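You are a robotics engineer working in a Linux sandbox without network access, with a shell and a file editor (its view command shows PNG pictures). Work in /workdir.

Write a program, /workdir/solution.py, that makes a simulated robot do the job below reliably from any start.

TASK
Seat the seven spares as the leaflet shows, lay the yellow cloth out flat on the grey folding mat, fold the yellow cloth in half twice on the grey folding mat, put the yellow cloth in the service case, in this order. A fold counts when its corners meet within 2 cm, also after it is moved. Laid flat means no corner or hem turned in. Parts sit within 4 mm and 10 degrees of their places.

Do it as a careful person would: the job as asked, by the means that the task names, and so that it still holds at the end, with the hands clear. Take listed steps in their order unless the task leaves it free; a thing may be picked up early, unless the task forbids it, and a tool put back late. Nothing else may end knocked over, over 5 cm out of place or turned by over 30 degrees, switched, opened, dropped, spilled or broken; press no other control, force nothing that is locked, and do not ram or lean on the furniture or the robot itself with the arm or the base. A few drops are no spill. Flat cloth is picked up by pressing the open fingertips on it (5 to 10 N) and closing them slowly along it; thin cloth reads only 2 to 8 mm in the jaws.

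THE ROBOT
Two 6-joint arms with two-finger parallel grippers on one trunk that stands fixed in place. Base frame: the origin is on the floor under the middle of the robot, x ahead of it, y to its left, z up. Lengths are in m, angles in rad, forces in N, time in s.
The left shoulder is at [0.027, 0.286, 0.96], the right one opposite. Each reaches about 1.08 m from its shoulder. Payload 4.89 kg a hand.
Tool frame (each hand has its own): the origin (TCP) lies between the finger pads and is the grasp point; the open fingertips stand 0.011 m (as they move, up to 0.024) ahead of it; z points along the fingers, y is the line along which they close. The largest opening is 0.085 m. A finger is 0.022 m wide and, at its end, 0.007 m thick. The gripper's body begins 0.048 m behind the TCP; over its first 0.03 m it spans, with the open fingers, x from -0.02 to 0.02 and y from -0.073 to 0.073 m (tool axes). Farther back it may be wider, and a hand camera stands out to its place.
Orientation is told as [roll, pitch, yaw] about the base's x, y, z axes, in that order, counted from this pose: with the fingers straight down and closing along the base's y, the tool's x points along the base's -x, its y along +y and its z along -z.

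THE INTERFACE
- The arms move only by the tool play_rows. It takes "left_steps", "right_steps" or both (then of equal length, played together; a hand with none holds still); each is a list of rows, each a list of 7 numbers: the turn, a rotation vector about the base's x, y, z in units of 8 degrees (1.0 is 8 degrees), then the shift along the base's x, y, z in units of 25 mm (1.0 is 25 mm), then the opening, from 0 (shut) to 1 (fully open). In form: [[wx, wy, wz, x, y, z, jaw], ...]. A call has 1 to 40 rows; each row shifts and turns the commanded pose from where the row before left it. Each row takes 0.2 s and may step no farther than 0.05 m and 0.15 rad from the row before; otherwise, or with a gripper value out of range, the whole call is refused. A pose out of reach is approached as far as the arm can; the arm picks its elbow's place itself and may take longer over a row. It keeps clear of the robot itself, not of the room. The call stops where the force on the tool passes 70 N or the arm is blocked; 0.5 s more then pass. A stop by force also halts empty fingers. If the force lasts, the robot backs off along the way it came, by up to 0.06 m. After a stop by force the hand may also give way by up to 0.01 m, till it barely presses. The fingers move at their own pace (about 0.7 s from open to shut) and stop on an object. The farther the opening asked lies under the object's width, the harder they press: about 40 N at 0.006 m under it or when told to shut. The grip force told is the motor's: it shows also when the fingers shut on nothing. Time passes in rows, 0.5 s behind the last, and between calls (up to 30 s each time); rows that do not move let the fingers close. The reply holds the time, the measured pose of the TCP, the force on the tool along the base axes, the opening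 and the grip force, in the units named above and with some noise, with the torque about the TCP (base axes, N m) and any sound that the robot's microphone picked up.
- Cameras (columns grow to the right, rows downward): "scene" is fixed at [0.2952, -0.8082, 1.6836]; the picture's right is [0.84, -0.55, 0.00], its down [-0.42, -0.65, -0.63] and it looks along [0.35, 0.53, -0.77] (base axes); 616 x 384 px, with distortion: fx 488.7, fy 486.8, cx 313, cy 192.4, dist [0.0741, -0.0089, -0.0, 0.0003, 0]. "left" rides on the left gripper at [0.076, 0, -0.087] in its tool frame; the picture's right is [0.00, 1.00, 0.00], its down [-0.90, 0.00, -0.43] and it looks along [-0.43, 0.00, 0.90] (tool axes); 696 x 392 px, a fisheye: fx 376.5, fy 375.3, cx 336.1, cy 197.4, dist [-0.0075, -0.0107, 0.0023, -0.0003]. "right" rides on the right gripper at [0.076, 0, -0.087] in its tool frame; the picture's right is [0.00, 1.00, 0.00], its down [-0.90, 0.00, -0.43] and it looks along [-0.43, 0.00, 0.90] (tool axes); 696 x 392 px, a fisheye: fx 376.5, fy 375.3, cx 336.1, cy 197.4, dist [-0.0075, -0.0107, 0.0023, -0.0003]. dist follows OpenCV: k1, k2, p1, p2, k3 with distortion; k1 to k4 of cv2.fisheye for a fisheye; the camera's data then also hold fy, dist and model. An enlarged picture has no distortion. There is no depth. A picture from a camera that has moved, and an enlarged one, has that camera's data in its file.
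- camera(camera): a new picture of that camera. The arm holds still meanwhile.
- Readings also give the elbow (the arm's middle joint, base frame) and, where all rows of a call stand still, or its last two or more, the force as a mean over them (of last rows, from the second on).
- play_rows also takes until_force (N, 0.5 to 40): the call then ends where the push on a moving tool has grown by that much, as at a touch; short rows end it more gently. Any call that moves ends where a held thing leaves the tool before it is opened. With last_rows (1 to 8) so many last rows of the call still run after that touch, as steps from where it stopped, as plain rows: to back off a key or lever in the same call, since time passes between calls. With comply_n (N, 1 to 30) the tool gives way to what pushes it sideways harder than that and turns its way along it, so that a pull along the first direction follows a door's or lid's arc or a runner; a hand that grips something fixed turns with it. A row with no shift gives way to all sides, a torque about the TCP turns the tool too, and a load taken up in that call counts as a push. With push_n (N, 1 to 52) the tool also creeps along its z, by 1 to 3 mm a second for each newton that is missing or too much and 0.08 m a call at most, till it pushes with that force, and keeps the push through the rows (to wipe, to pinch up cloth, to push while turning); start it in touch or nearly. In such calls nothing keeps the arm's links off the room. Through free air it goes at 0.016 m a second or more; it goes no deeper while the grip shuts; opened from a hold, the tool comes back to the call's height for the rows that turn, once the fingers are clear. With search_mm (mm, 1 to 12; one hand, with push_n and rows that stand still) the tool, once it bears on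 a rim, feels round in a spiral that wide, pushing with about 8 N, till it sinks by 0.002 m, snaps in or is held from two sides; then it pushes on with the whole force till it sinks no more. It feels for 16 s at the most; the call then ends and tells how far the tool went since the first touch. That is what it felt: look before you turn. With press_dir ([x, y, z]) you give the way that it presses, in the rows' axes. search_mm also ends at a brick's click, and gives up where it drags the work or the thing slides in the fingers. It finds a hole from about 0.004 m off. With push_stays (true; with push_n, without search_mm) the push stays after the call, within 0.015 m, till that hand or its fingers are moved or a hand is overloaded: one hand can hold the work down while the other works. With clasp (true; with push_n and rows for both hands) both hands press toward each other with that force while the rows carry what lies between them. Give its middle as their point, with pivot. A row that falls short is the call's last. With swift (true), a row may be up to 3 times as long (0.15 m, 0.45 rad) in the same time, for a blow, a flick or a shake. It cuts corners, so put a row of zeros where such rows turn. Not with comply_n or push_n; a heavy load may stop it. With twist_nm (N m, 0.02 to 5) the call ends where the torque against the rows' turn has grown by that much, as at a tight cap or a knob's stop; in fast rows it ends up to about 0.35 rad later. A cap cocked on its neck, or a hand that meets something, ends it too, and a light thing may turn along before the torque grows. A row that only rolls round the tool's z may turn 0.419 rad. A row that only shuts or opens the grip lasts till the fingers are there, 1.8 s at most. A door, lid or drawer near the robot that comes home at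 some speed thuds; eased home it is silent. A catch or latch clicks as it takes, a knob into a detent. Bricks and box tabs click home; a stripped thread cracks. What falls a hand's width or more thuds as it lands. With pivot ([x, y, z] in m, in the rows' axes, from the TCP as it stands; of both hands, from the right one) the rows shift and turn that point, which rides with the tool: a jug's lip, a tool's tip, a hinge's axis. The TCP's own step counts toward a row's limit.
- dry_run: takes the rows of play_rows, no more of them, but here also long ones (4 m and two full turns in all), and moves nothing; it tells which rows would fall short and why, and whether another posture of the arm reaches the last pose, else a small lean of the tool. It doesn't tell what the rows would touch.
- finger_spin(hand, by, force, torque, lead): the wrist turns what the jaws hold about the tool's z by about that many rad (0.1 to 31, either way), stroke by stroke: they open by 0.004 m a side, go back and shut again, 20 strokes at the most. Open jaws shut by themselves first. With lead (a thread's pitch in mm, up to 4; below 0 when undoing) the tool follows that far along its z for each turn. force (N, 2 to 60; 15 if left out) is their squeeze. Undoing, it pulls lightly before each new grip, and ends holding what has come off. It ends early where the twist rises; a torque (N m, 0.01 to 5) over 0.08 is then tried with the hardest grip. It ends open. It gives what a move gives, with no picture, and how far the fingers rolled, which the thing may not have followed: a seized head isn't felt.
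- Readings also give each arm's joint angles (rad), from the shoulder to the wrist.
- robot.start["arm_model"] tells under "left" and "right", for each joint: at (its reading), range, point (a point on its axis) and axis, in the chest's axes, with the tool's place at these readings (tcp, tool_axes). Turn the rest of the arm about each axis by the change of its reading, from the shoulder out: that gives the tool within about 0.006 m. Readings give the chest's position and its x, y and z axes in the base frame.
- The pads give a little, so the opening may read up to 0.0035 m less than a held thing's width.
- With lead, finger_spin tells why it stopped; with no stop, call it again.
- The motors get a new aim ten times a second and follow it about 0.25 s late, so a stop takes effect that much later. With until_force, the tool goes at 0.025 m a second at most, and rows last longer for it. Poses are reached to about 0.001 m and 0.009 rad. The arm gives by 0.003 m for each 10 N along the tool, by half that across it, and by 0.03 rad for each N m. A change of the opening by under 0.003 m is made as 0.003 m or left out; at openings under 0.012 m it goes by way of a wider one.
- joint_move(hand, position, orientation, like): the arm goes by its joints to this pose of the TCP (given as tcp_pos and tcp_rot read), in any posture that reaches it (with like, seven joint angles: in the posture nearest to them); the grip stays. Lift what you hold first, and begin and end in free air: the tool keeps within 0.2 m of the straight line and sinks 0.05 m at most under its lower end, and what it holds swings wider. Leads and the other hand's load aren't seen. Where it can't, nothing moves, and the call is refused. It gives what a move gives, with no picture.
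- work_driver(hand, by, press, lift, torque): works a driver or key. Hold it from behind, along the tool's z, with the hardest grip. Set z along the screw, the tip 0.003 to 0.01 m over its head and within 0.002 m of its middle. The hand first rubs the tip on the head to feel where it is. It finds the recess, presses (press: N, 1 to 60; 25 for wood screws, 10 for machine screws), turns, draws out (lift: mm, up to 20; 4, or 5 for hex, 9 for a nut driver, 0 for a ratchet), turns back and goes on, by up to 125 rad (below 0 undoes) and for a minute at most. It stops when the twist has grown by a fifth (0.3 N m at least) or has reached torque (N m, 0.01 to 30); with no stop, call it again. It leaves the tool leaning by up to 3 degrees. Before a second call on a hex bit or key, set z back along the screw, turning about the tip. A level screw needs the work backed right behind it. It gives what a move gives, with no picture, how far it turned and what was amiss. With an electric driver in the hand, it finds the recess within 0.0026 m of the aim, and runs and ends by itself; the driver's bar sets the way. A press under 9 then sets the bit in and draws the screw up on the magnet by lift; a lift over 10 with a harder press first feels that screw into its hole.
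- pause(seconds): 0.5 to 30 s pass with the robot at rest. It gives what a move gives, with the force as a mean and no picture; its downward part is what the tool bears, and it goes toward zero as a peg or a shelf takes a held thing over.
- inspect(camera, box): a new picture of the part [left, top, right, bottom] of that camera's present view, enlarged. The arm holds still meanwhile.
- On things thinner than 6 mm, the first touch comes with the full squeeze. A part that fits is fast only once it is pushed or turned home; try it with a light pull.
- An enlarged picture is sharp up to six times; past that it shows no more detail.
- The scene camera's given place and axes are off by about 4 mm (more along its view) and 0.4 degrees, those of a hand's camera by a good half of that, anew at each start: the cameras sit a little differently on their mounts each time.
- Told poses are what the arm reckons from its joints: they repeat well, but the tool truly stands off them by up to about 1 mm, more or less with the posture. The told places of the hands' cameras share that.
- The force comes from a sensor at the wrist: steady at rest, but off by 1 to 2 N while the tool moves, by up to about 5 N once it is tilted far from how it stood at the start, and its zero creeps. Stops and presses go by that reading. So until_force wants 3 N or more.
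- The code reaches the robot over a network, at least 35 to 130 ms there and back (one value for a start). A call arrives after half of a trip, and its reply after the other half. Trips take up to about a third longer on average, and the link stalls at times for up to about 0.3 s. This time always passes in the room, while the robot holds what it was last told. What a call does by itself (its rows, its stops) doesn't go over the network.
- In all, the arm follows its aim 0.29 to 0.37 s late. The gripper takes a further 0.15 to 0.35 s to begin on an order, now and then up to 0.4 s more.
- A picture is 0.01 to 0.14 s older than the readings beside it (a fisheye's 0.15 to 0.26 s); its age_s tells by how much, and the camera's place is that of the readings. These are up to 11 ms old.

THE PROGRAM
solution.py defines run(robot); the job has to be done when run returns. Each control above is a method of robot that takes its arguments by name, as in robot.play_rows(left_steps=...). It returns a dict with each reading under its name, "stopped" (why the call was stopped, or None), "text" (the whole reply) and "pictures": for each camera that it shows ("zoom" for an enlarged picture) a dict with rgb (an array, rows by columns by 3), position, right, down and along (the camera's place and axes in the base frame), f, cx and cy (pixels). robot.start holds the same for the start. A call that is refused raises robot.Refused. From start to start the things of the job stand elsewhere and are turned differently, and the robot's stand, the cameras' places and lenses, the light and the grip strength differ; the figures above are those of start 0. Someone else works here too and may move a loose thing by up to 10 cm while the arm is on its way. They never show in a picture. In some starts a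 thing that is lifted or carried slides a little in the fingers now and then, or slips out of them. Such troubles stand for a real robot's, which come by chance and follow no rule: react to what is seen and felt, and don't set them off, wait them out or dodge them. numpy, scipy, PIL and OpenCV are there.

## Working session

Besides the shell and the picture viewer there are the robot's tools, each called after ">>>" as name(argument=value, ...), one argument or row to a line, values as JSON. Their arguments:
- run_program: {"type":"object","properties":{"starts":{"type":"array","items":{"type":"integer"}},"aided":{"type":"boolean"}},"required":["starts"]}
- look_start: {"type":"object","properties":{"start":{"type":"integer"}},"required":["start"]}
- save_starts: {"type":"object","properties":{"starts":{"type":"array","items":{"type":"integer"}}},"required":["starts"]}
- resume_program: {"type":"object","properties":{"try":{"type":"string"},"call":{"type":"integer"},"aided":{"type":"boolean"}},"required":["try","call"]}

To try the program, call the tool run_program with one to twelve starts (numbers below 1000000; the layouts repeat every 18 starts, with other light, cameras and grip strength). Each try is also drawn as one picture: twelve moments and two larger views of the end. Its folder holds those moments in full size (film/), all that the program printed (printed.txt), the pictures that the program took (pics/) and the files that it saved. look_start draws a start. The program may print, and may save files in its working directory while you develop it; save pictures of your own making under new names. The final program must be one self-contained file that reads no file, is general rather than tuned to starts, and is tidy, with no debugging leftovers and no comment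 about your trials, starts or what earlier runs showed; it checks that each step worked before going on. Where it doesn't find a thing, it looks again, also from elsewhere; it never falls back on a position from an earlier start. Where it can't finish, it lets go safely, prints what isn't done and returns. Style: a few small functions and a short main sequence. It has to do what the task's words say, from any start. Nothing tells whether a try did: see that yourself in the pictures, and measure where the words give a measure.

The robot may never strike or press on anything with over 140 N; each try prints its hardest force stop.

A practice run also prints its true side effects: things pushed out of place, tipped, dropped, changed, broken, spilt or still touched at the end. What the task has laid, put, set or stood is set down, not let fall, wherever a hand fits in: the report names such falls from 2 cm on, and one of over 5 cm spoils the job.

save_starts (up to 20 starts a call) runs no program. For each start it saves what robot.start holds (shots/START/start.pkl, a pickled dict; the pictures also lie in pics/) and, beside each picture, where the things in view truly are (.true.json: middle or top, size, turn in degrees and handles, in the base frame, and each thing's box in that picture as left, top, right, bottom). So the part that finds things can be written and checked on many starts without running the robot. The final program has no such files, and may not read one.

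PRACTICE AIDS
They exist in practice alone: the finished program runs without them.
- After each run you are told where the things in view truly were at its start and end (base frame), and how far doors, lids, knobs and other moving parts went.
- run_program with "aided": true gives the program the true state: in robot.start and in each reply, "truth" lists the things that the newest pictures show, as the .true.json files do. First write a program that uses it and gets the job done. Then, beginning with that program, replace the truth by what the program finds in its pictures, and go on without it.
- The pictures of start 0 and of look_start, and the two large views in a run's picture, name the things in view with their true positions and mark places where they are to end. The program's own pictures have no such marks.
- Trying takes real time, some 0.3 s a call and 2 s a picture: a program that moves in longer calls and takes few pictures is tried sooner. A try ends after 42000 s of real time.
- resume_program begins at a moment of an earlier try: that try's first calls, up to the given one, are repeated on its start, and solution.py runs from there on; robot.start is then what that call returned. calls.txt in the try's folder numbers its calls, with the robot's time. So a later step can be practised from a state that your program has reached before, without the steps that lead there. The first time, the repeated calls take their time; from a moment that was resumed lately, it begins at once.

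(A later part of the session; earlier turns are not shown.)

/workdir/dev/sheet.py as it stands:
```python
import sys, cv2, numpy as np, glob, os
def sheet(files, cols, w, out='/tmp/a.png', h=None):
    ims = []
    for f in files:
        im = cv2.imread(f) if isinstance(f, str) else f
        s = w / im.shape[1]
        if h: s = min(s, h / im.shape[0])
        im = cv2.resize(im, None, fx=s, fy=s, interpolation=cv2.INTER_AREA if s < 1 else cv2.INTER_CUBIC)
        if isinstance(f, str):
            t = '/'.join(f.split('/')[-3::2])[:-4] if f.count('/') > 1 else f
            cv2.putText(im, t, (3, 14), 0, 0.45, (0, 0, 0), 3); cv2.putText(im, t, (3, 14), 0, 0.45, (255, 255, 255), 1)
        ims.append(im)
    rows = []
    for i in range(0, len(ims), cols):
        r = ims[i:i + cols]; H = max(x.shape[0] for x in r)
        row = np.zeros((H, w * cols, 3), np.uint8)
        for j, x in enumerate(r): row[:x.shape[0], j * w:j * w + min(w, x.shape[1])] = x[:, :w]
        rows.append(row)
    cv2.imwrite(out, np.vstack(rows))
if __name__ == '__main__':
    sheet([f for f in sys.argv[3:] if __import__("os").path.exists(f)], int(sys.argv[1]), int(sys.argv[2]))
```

View /tmp/a.png

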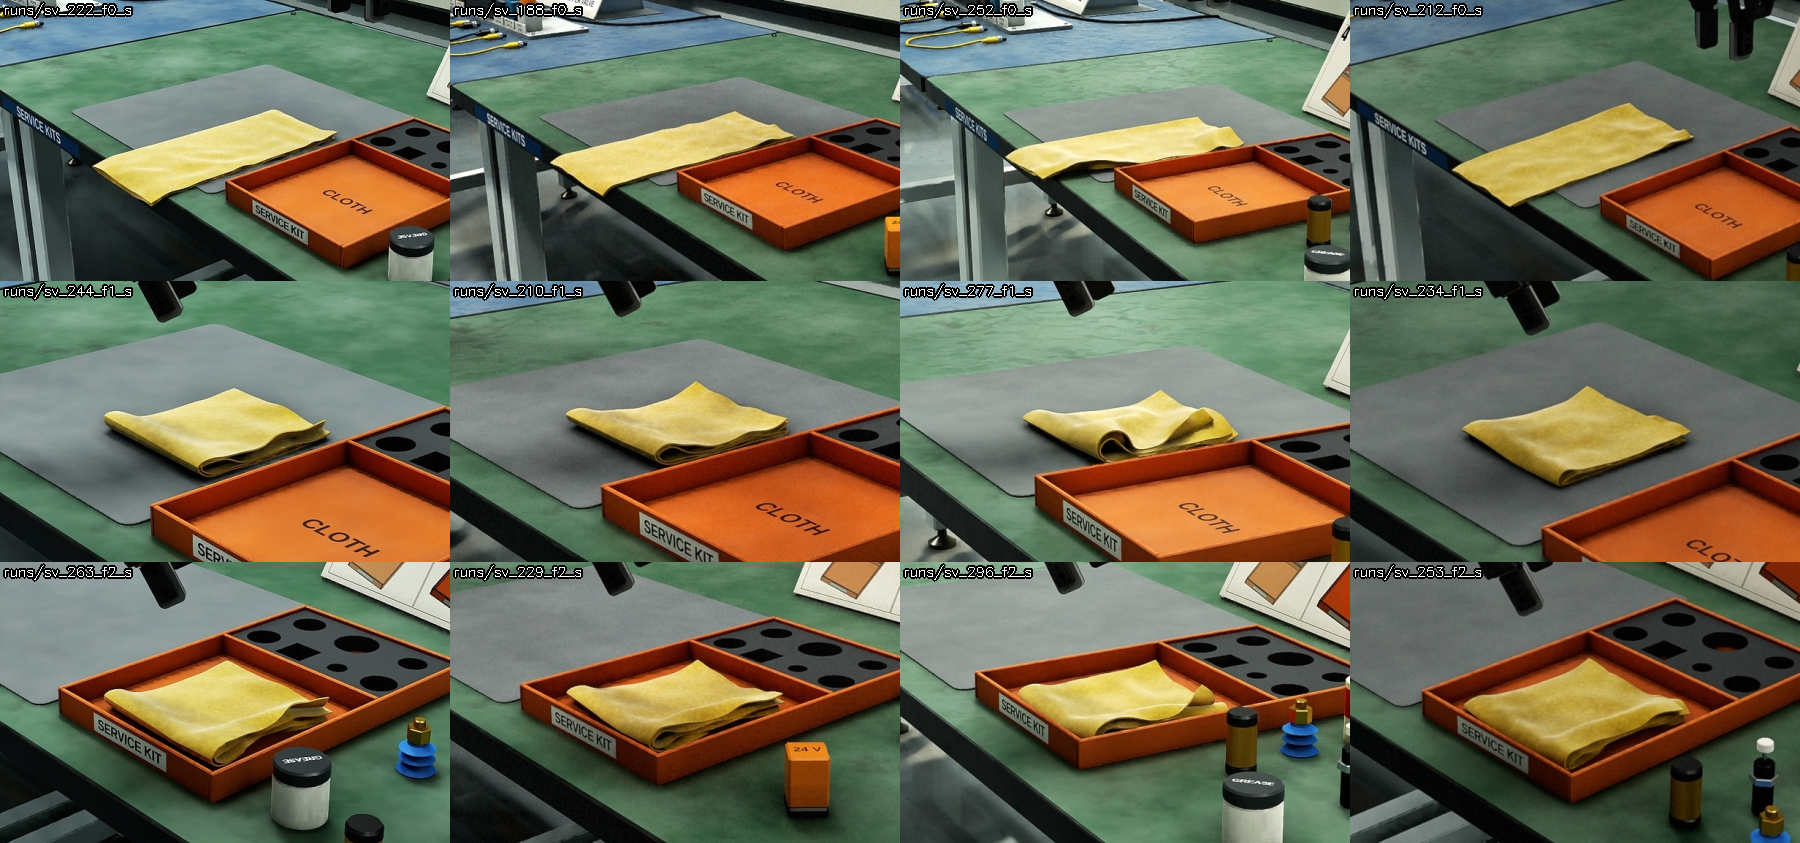

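```bash
cd /workdir; cut -c1-220 runs/145_start147/log.txt; python3 dev/sheet.py 4 450 runs/145_start147/sv_*.jpg; grep -n "FLAT" -A42 runs/144_start149/log.txt | cut -c1-230
```

```text
VARIANT s=147, snap=1, turn=0, open=0.03, inside=0.003, pile=0.004, slant=0, push=0.012, push_n=5
   cloth 5 right area 0.26 0.25 [[0.767, -0.269, 0.745], [0.768, -0.272, 0.766], [0.769, -0.273, 0.759], [0.766, -0.271, 0.748]]
   GAPS [21, 12, 7, 4, 15, 18] 2d [3, 4, 1, 2, 4, 2] z [ 2. 23. 16.  5.] 0.25
   OPEN CORNER 23
   tip Tip(at=array([ 0.7669, -0.2732]), out=array([ 0.642 , -0.7667]), flaw=np.float64(0.023032867685117274), index=0) [ 0.7789 -0.2748]
 11  483s( 745) pressed  right p=[ 0.7559 -0.2594  0.7725] a=[40. -0. -0.] w=0.0297 F=[-1.5  0.3  4.8] g=0 T=[-0.03 -0.07 -0.01]
   snap 13 on 0.25 [[0.769, -0.278, 0.744], [0.776, -0.283, 0.748], [0.775, -0.281, 0.746], [0.772, -0.281, 0.745]]
   GAPS [9, 3, 3, 4, 7, 5] 2d [9, 3, 2, 4, 7, 4] z [1. 5. 3. 2.] 0.25
 14  487s( 770) arched   right p=[ 0.7517 -0.2555  0.7734] a=[40.  0. -0.] w=0.0173 F=[-0.5 -1.1  5.7] g=0 T=[ 0.11 -0.01  0.  ]
   snap 16 arch 0.25 [[0.763, -0.27, 0.744], [0.77, -0.274, 0.748], [0.769, -0.271, 0.746], [0.766, -0.272, 0.745]]
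   GAPS [9, 3, 4, 4, 6, 5] 2d [8, 3, 3, 4, 6, 4] z [1. 5. 3. 2.] 0.25
   cloth 20 right area 0.26 0.26 [[0.767, -0.275, 0.745], [0.775, -0.278, 0.751], [0.774, -0.276, 0.747], [0.771, -0.277, 0.746]]
   GAPS [10, 3, 5, 5, 7, 6] 2d [9, 3, 2, 4, 7, 4] z [2. 8. 4. 3.] 0.26
   OPEN CORNER 10
   side 25 case [[[0.767, -0.275, 0.745], [0.775, -0.278, 0.751], [0.774, -0.276, 0.747], [0.771, -0.277, 0.746]]]
101:FLAT 238 462
102-   GAPS [271, 275, 274, 268, 385, 384] 2d [271, 275, 274, 268, 385, 384] z [7. 6. 0. 5.] 0.98
103-   far grip 0.04 0.0
104-  STOPPED 241 stopped in row 10 (left hand): the held thing left the tool; the commanded pose is now the measured one
105-243  482s( 801) gathered left  p=[0.8014 0.0942 0.7844] a=[-1.  0.  0.] w=0.0024 F=[ 0.3 -0.1 -1. ] g=14 T=[ 0.02  0.04 -0.02]
106-243  482s( 801) gathered right p=[0.5457 0.0957 0.7849] a=[0. 0. 0.] w=0.0028 F=[-0.5  0.1 -0.2] g=2 T=[-0.04 -0.07  0.01]
107-244  486s( 820) up       left  p=[ 0.7334 -0.0889  0.9174] a=[  0.  -0. -25.] w=0.0024 F=[-0.9 -1.2  1.3] g=14 T=[ 0.29 -0.08  0.02]
108-244  486s( 820) up       right p=[ 0.4786 -0.0895  0.9177] a=[  0.  -0. -25.] w=0.0028 F=[-0.2  0.4  0.6] g=2 T=[ 0.03 -0.04  0.01]
109-245  491s( 837) draped   left  p=[0.7191 0.0904 0.7785] a=[ -0.   0. -45.] w=0.0024 F=[-1.3 -2.8  2.6] g=14 T=[ 0.59 -0.11  0.12]
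110-245  491s( 837) draped   right p=[0.4634 0.0907 0.7776] a=[ -0.   0. -45.] w=0.0028 F=[-1.3 -0.1  0.8] g=2 T=[ 0.12 -0.12  0.12]
111-   cloth 250 left area 0.52 0.49 [[0.457, -0.045, 0.745], [0.726, -0.048, 0.747], [0.729, -0.032, 0.743], [0.463, -0.021, 0.737]]
112-   hang [14. 19.]
113-   SHAPE [2.8 0.1 1.4 1.6] fill 1.004 tips [1.6 0.9 0.4 0.7] seams 0
114-FOLD1 1 250 504
115-   GAPS [269, 266, 17, 26, 272, 265] 2d [269, 266, 16, 25, 272, 264] z [ 2.  4.  0. -6.] 0.49
116-   side 252 f0 [[[0.457, -0.045, 0.745], [0.726, -0.048, 0.747], [0.729, -0.032, 0.743], [0.463, -0.021, 0.737]]]
117-260  535s( 920) faces45  left  p=[0.4522 0.075  0.7663] a=[-90.  20.  45.] w=0.0024 F=[ 0.5 -1.6  4.1] g=24 T=[0.36 0.49 0.12]
118-260  535s( 920) faces45  right p=[ 0.452  -0.0433  0.766 ] a=[ 90.  19. -45.] w=0.0016 F=[-0.6 -0.7  0. ] g=22 T=[ 0.15 -0.08  0.03]
119-   snap 262 faces 0.49 [[0.465, -0.047, 0.752], [0.726, -0.048, 0.747], [0.729, -0.032, 0.743], [0.462, -0.024, 0.742]]
120-   snap 264 faces 0.49 [[0.465, -0.047, 0.752], [0.726, -0.048, 0.747], [0.729, -0.032, 0.743], [0.462, -0.024, 0.742]]
121-265  545s( 971) over     left  p=[0.7245 0.0748 0.7797] a=[-90.  19. -20.] w=0.0024 F=[-1.1 -1.5 -0.2] g=22 T=[ 0.21 -0.16 -0.04]
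122-265  545s( 971) over     right p=[ 0.7249 -0.0437  0.7803] a=[90. 19. 20.] w=0.0016 F=[-0.9 -0.5  0.2] g=23 T=[ 0.06 -0.1   0.01]
123-   snap 267 over 0.26 [[0.718, -0.047, 0.763], [0.73, -0.047, 0.747], [0.729, -0.033, 0.743], [0.705, -0.028, 0.765]]
124-   cloth 272 left area 0.26 0.27 [[0.727, -0.043, 0.749], [0.73, -0.047, 0.748], [0.729, -0.033, 0.743], [0.707, -0.026, 0.769]]
125-   SHAPE [-0.4 -4.9 -1.1  1.6] fill 0.977 tips [0.7 0.8 0.4 0.9] seams 1488
126-   OPEN CORNER 8
127-FOLD2 2 276 567
128-   GAPS [5, 35, 15, 33, 12, 38] 2d [5, 23, 14, 26, 10, 31] z [ 6.  5.  0. 26.] 0.27
129-   side 277 f1 [[[0.727, -0.043, 0.749], [0.73, -0.047, 0.748], [0.729, -0.033, 0.743], [0.707, -0.026, 0.769]]]
130-   case 0.65 [ 0.6714 -0.2016 -0.1037]
131-   edge right [2.4]
132-286  583s(1030) shut     right p=[ 0.6713 -0.018   0.7686] a=[ 2. -0. 13.] w=0.0080 F=[-2.2 -4.   5.5] g=14 T=[0.01 0.05 0.06]
133-287  584s(1038) pinch    right p=[ 0.6713 -0.0171  0.7763] a=[ 2.  0. 13.] w=0.0072 F=[-0.4 -0.1 -0.3] g=12 T=[ 0.03 -0.03  0.02]
134-288  589s(1067) stowed   right p=[ 0.6169 -0.2332  0.8011] a=[ 0. -0. -0.] w=0.0072 F=[-0.5  0.3  0.3] g=11 T=[-0.02 -0.05  0.02]
135-   cloth 292 right area 0.26 0.25 [[0.671, -0.276, 0.749], [0.67, -0.281, 0.747], [0.673, -0.275, 0.745], [0.653, -0.258, 0.775]]
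136-   SHAPE [ 1.5 -6.5  3.  -0.8] fill 0.989 tips [0.8 0.9 0.6 0.8] seams 648
137-   OPEN CORNER 15
138-STOW 3 295 602
139-   GAPS [5, 40, 7, 36, 5, 40] 2d [5, 26, 7, 25, 2, 29] z [ 6.  4.  2. 32.] 0.25
140-   side 296 f2 [[[0.671, -0.276, 0.749], [0.67, -0.281, 0.747], [0.673, -0.275, 0.745], [0.653, -0.258, 0.775]]]
```

View /tmp/a.png

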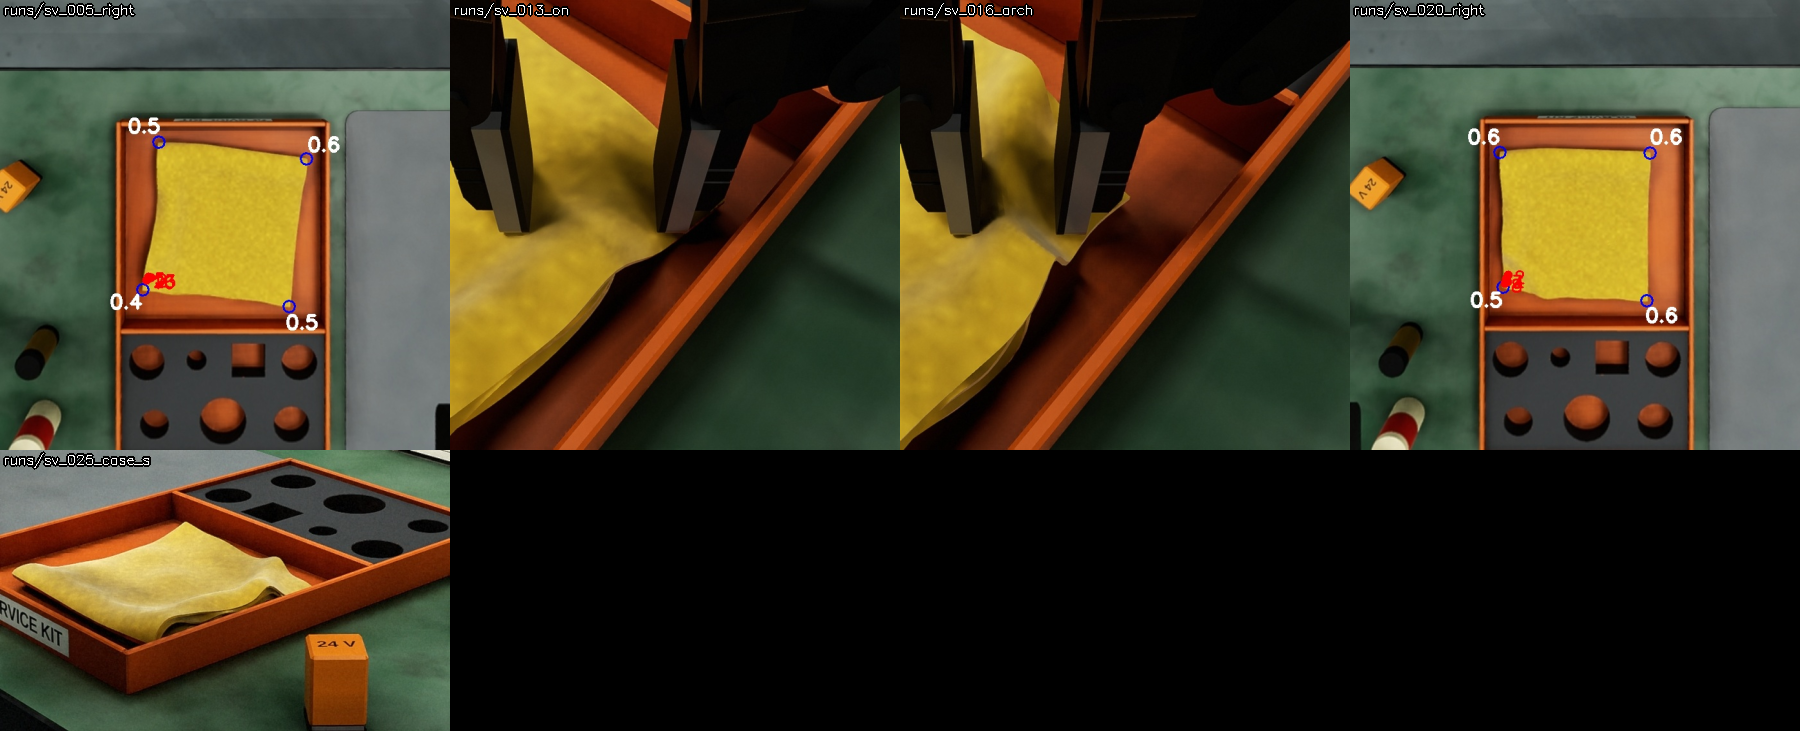

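```bash
cd /workdir && wc -l src/*.py && cat src/f_fold.py && cat src/g_main.py
```

```text
   203 src/a_base.py
   135 src/b_see.py
   466 src/c_spares.py
   190 src/d_see.py
   496 src/e_flat.py
   138 src/f_fold.py
    27 src/g_main.py
    17 src/m_cal.py
    13 src/m_cloth.py
    14 src/m_drop.py
   237 src/m_e1.py
    21 src/m_e2.py
    13 src/m_flat.py
    37 src/m_g1.py
    31 src/m_g2.py
    39 src/m_h1.py
    33 src/m_h2.py
    15 src/m_h3.py
    14 src/m_spares.py
    19 src/m_t1.py
    33 src/m_t2.py
    22 src/m_t3.py
    37 src/m_u1.py
    42 src/m_u2.py
    23 src/m_u3.py
    14 src/m_u4.py
    35 src/m_v1.py
    12 src/m_v2.py
    39 src/m_v3.py
    16 src/m_v4.py
    50 src/m_w1.py
    46 src/m_w2.py
    12 src/m_w3.py
     6 src/m_w4.py
    35 src/m_w5.py
    29 src/m_w6.py
    31 src/m_x1.py
    28 src/m_x2.py
    22 src/m_x3.py
    30 src/m_x4.py
    26 src/m_x5.py
    33 src/m_y1.py
    49 src/m_y2.py
    25 src/m_y3.py
    20 src/m_y4.py
    22 src/m_y5.py
    18 src/m_z1.py
    40 src/m_z2.py
    31 src/m_z3.py
    37 src/m_z4.py
    26 src/m_z5.py
     2 src/state.py
    54 src/x_dev.py
   187 src/x_e.py
   112 src/x_g.py
    47 src/x_prim.py
    70 src/x_s.py
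    20 src/x_u.py
    23 src/x_v.py
    52 src/x_w.py
  3614 total


# ---------------------------------------------------------------- folding and stowing the cloth

def drape(arms, scene, grips, near):
    """Lift the cloth by the ridge that both hands hold, so that its halves hang together, and draw it down toward the left.
    Its hems land on the table; only then is its near end, which reaches near beyond the right hand, drawn out over the edge."""
    span = grips['left'][0].at - grips['right'][0].at
    start = grips['right'][0].at + span / 2
    end = np.array([scene.brink - overhang(scene) + norm(span) / 2 + near, scene.mat[1] + np.clip(0.03 - 0.3 * scene.mat[1], -0.005, 0.03)])

    def ridge(middle, turn=0):
        return {hand: (Tip(middle + SIDE[hand] * norm(span) / 2 * along(turn), along(turn + 90)), turn, pitch)
                for hand, (_, _, pitch) in grips.items()}

    crease, early = ridge(end), ridge(end + [P.shift, 0])
    arms.move(fingers(ridge(start, heading(span)), 0, 0.15, step=0.015), fingers(early, 0.195, 0.15, 0, 25), step=0.02)
    arms.say('up', *HANDS)  #D
    if has_cloth(arms, *HANDS):
        path = (0.175, 0.135, 25, P.shift), (0.127, 0.1, 25, P.shift), (0.09, 0.068, 25, P.shift), (0.055, 0.04, 32, 0.8 * P.shift), (0.023, 0.014, 45, 0)
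        arms.move(*[fingers(ridge(end + [x, 0]), inside, z, 0, slant) for inside, z, slant, x in path], step=0.015)
        arms.say('draped', *HANDS)  #D
        arms.move(fingers(crease, 0.023, 0.014, 0.04, 45, n=4), each(HANDS, 5), fingers(crease, -0.014, 0.014, 0.04, 45, n=5),
                  each(HANDS, 3), fingers(crease, -0.014, 0.06, 0.04, 20))


def fold_once(arms, scene, cloth):
    """Fold the flat cloth along its middle line from far to near; its near end comes to lie just over the table's edge."""
    near_right, far_right, far_left, near_left = corners_of(cloth)
    far, near = (far_right + far_left) / 2, (near_right + near_left) / 2
    yaw = heading(far - near)
    for part in np.linspace(0.04, 0.11, 8):
        pitch = lean('left', np.r_[hem_at(far, near, part).at, MAT_TOP + 0.06], yaw, level=True)[0]
        if pitch <= 3:
            break
    log('   far grip', part, pitch)  #D
    grips = dict(left=(hem_at(far, near, part), yaw, pitch), right=(hem_at(far, near, 0.96), yaw, pitch))
    if gather(arms, grips):
        drape(arms, scene, grips, 0.04 * CLOTH)


def fold_again(arms, scene, cloth):
    """Take both layers of the doubled cloth's near end by their faces and lay them on its far end."""
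    near_right, far_right, far_left, near_left = corners_of(cloth)
    grip = hem_grip(near_left[1] - P.crease, near_right[1] + 0.016)
    slant = take_faces(arms, scene, grip, 0.005)
    if slant:
        edge, shift, end = scene.brink, far_right[1] - near_right[1], far_right[0] - P.short
        middle, last = (edge + end) / 2, least_slant(grip, end, shift, -20)
        path = ((edge + 0.012, 0.035, slant), (edge + 0.05, 0.08, 0.6 * slant), (middle, 0.1, 0.2 * slant),
                (middle + 0.055, 0.075, last / 3), (end - 0.02, 0.04, 0.7 * last), (end, 0.014, last))
        arms.move(*[on_hem(grip, *pose, 0, shift * (pose[0] - edge) / (end - edge)) for pose in path], step=0.012)
        arms.say('over', *HANDS)  #D
        if SNAP: snap(arms, 'right', np.r_[end, grip['right'][0], 0.75], 0.05, 'over')  #D
        arms.move(each(HANDS, w=0.06), each(HANDS, 3), each(HANDS, 3, by=[0, 0, 0.05]))


def stow(arms, scene, cloth):
    """Pinch all four hems together, not far from the corners, and draw the cloth over the case's wall into its large compartment."""
    stand_by(arms, 'left', scene)
    scene.case = find_case(arms, scene.filled, scene.case)
    tip, bite = hem_at(*corners_of(cloth)[:2], P.part), P.bite
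    grip = {'right': (tip, heading(tip.out) + 90)}
    goal = {'right': (Tip(placed([-0.054, -0.072], scene.case), along(scene.case[2] - 90)), scene.case[2])}
    if pinch(arms, grip, bite, 0.005):
        arms.move(fingers(grip, bite - 0.012, 0.04), fingers(goal, 0.16, 0.04), fingers(goal, bite - 0.007, 0.035), step=0.012)
        arms.say('stowed', 'right')  #D
        arms.move(fingers(goal, bite, 0.014, 0, P.lean, n=4), each(goal, 2), fingers(goal, bite - 0.02, 0.014, 0.04, P.lean, n=4), each(goal, 4),
                  each(goal, 6, by=[0, 0, 0.06]))


def open_corner(arms, scene, cloth):
    """The topmost of the twice folded cloth's corners, from a second and slanting view; its flaw is its height."""
    corner, middle = corners_of(cloth)[1], cloth.outline.mean(0)
    out = unit(corner - middle)
    stand_by(arms, 'left', scene)
    other = trace(arms.view('right', np.r_[corner, CLOTH_TOP], 0.1, 0.13, heading(out), 27, back=0.07), middle, 0.14, scene)
    if other: pickle.dump((cloth.pic, other.pic, arms.thing('yellow cloth')), open('oc_%03d.pkl' % arms.n, 'wb'))  #D
    tip = other and raised_tip((cloth, other), out)
    log('   OPEN CORNER', tip and round(tip.flaw * 1000))  #D
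    return tip


def has_shape(cloth, deep, across, slack=0.012):
    """Whether the cloth covers just the rectangle that it should: layers that are out of line stand out of it."""
    misses = sides_of(corners_of(cloth)) - [deep, across, deep, across]
    log('   SHAPE', (misses * 1000).round(1), 'fill %.3f' % (cloth.area * CLOTH ** 2 / (across * deep)), 'tips', np.round([tip.flaw for tip in cloth.tips], 1), 'seams', len(seams(cloth)))  #D
    return abs(misses).max() < slack and cloth.area * CLOTH ** 2 > (deep - slack) * (across - slack)


def folds_seen(cloth, scene):
    """How often the cloth lies neatly folded: 0, 1 or 2 times on the mat, 3 for twice in the case; None if in no such way."""
    if cloth.area < 0.4 and abs(local(cloth.outline, scene.case) + [0.059, 0]).max() < 0.095:
        return 3 if has_shape(cloth, 0.14, 0.14, 0.02) else None
    if cloth.area < 0.4:
        return 2 if in_place(cloth, scene) and has_shape(cloth, 0.14, 0.14) and len(seams(cloth)) < 1500 else None
    if cloth.area < 0.7:
        log('   hang', ((scene.brink - corners_of(cloth)[[0, 3], 0]) * 1000).round())  #D
        ready = abs(scene.brink - corners_of(cloth)[[0, 3], 0] - overhang(scene)).max() < 0.01
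        return 1 if has_shape(cloth, 0.276, 0.139) and clean_corners(cloth) and ready else None
    return 0 if lies_flat(cloth, scene) else None


def pack_cloth(arms, scene):
    """Flatten, fold twice and stow the cloth. A step that changed nothing is repeated; after one that spoilt it, all begins anew."""
    at = placed([0, 0.28], scene.mat)
    for _ in range(P.rounds):
        cloth, stage = flatten(arms, scene, at), 0
        log('FLAT', arms.n, round(arms.reading['clock'])); truth_gaps(arms)  #D
        for _ in range(7):
            (fold_once, fold_again, stow)[stage](arms, scene, cloth)
            release(arms)
            cloth = find_cloth(arms, scene, placed(*[([-0.1, -0.05], scene.mat), ([-0.03, -0.05], scene.mat), ([-0.059, 0], scene.case)][stage]))
            seen, at = folds_seen(cloth, scene), cloth.outline.mean(0)
            if stage and cloth.area < 0.4: open_corner(arms, scene, cloth)  #D
            log(('FOLD1', 'FOLD2', 'STOW')[stage], seen, arms.n, round(arms.reading['clock'])); truth_gaps(arms)  #D
            if SNAP: sideview(arms, np.r_[at, 0.75], 'f%d' % stage, 0.15 if stage == 0 else 0.1)  #D
            if seen is None and cloth.area < (0.62, 0.34, 0)[stage] and P.force: seen = stage + 1  #D
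            if seen not in (stage, stage + 1):
                break
            if seen == 3:
                return
            stage = seen
    raise Unfinished('the cloth could not be folded and stowed')
SNAP = 1; P = SimpleNamespace(rounds=6, force=0, hang=0.018, hang17=0.008, brink=0.35, turns=2, corner=0.021, lay=0, bite=0.047, part=0.54, lean=0, steep=60, snap=1, raised=0.005, crease=0.022, short=0.021, shift=0.014)  #D


def truth_gaps(arms):  #D
    for t in arms.thing('yellow cloth'):  #D
        C = np.array(t['own_corners']); P = (0, 1), (2, 3), (1, 2), (3, 0), (0, 2), (1, 3)  #D
        log('   GAPS', [round(norm(C[i] - C[j]) * 1000) for i, j in P], '2d', [round(norm((C[i] - C[j])[:2]) * 1000) for i, j in P], 'z', ((C[:, 2] - 0.743) * 1000).round(), t['lies_open'])  #D


def close_up(arms, cloth, ks, tag):  #D
    h = 'left' if arms.pos('left')[2] > arms.pos('right')[2] else 'right'  #D
    for k in ks:  #D
        at = corners_of(cloth)[k]; pic = arms.look(h, np.r_[at, 0.748], 0.05)  #D
        pickle.dump((pic, at, corners_of(cloth), arms.thing('yellow cloth')), open('cu_%03d_%s_%d.pkl' % (arms.n, tag, k), 'wb'))  #D


# ---------------------------------------------------------------- the job

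def clear_away(arms):
    """Set down whatever is still held and take both hands clear."""
    release(arms)
    for hand in HANDS:
        arms.park(hand)


def run(robot):
    arms, left_to_do = Arms(robot), 'the spares and the cloth'
    try:
        scene = survey(arms)
        pickle.dump((scene.mat, scene.leaflet, scene.case, arms.mount), open('scene.pkl', 'wb'))  #D
        while scene.filled < len(POCKETS):
            seat_next(arms, scene)
        left_to_do = 'the cloth'
        pack_cloth(arms, scene)
        print('Done: the spares are seated and the folded cloth is in the case.')
    except (Unfinished, robot.Refused) as trouble:
        print(f'Not done: {left_to_do} ({trouble}).')
        log('not done', trouble)  #D
    except Exception:  #D
        import traceback; log(traceback.format_exc()); print('BUG')  #D
    clear_away(arms)
```

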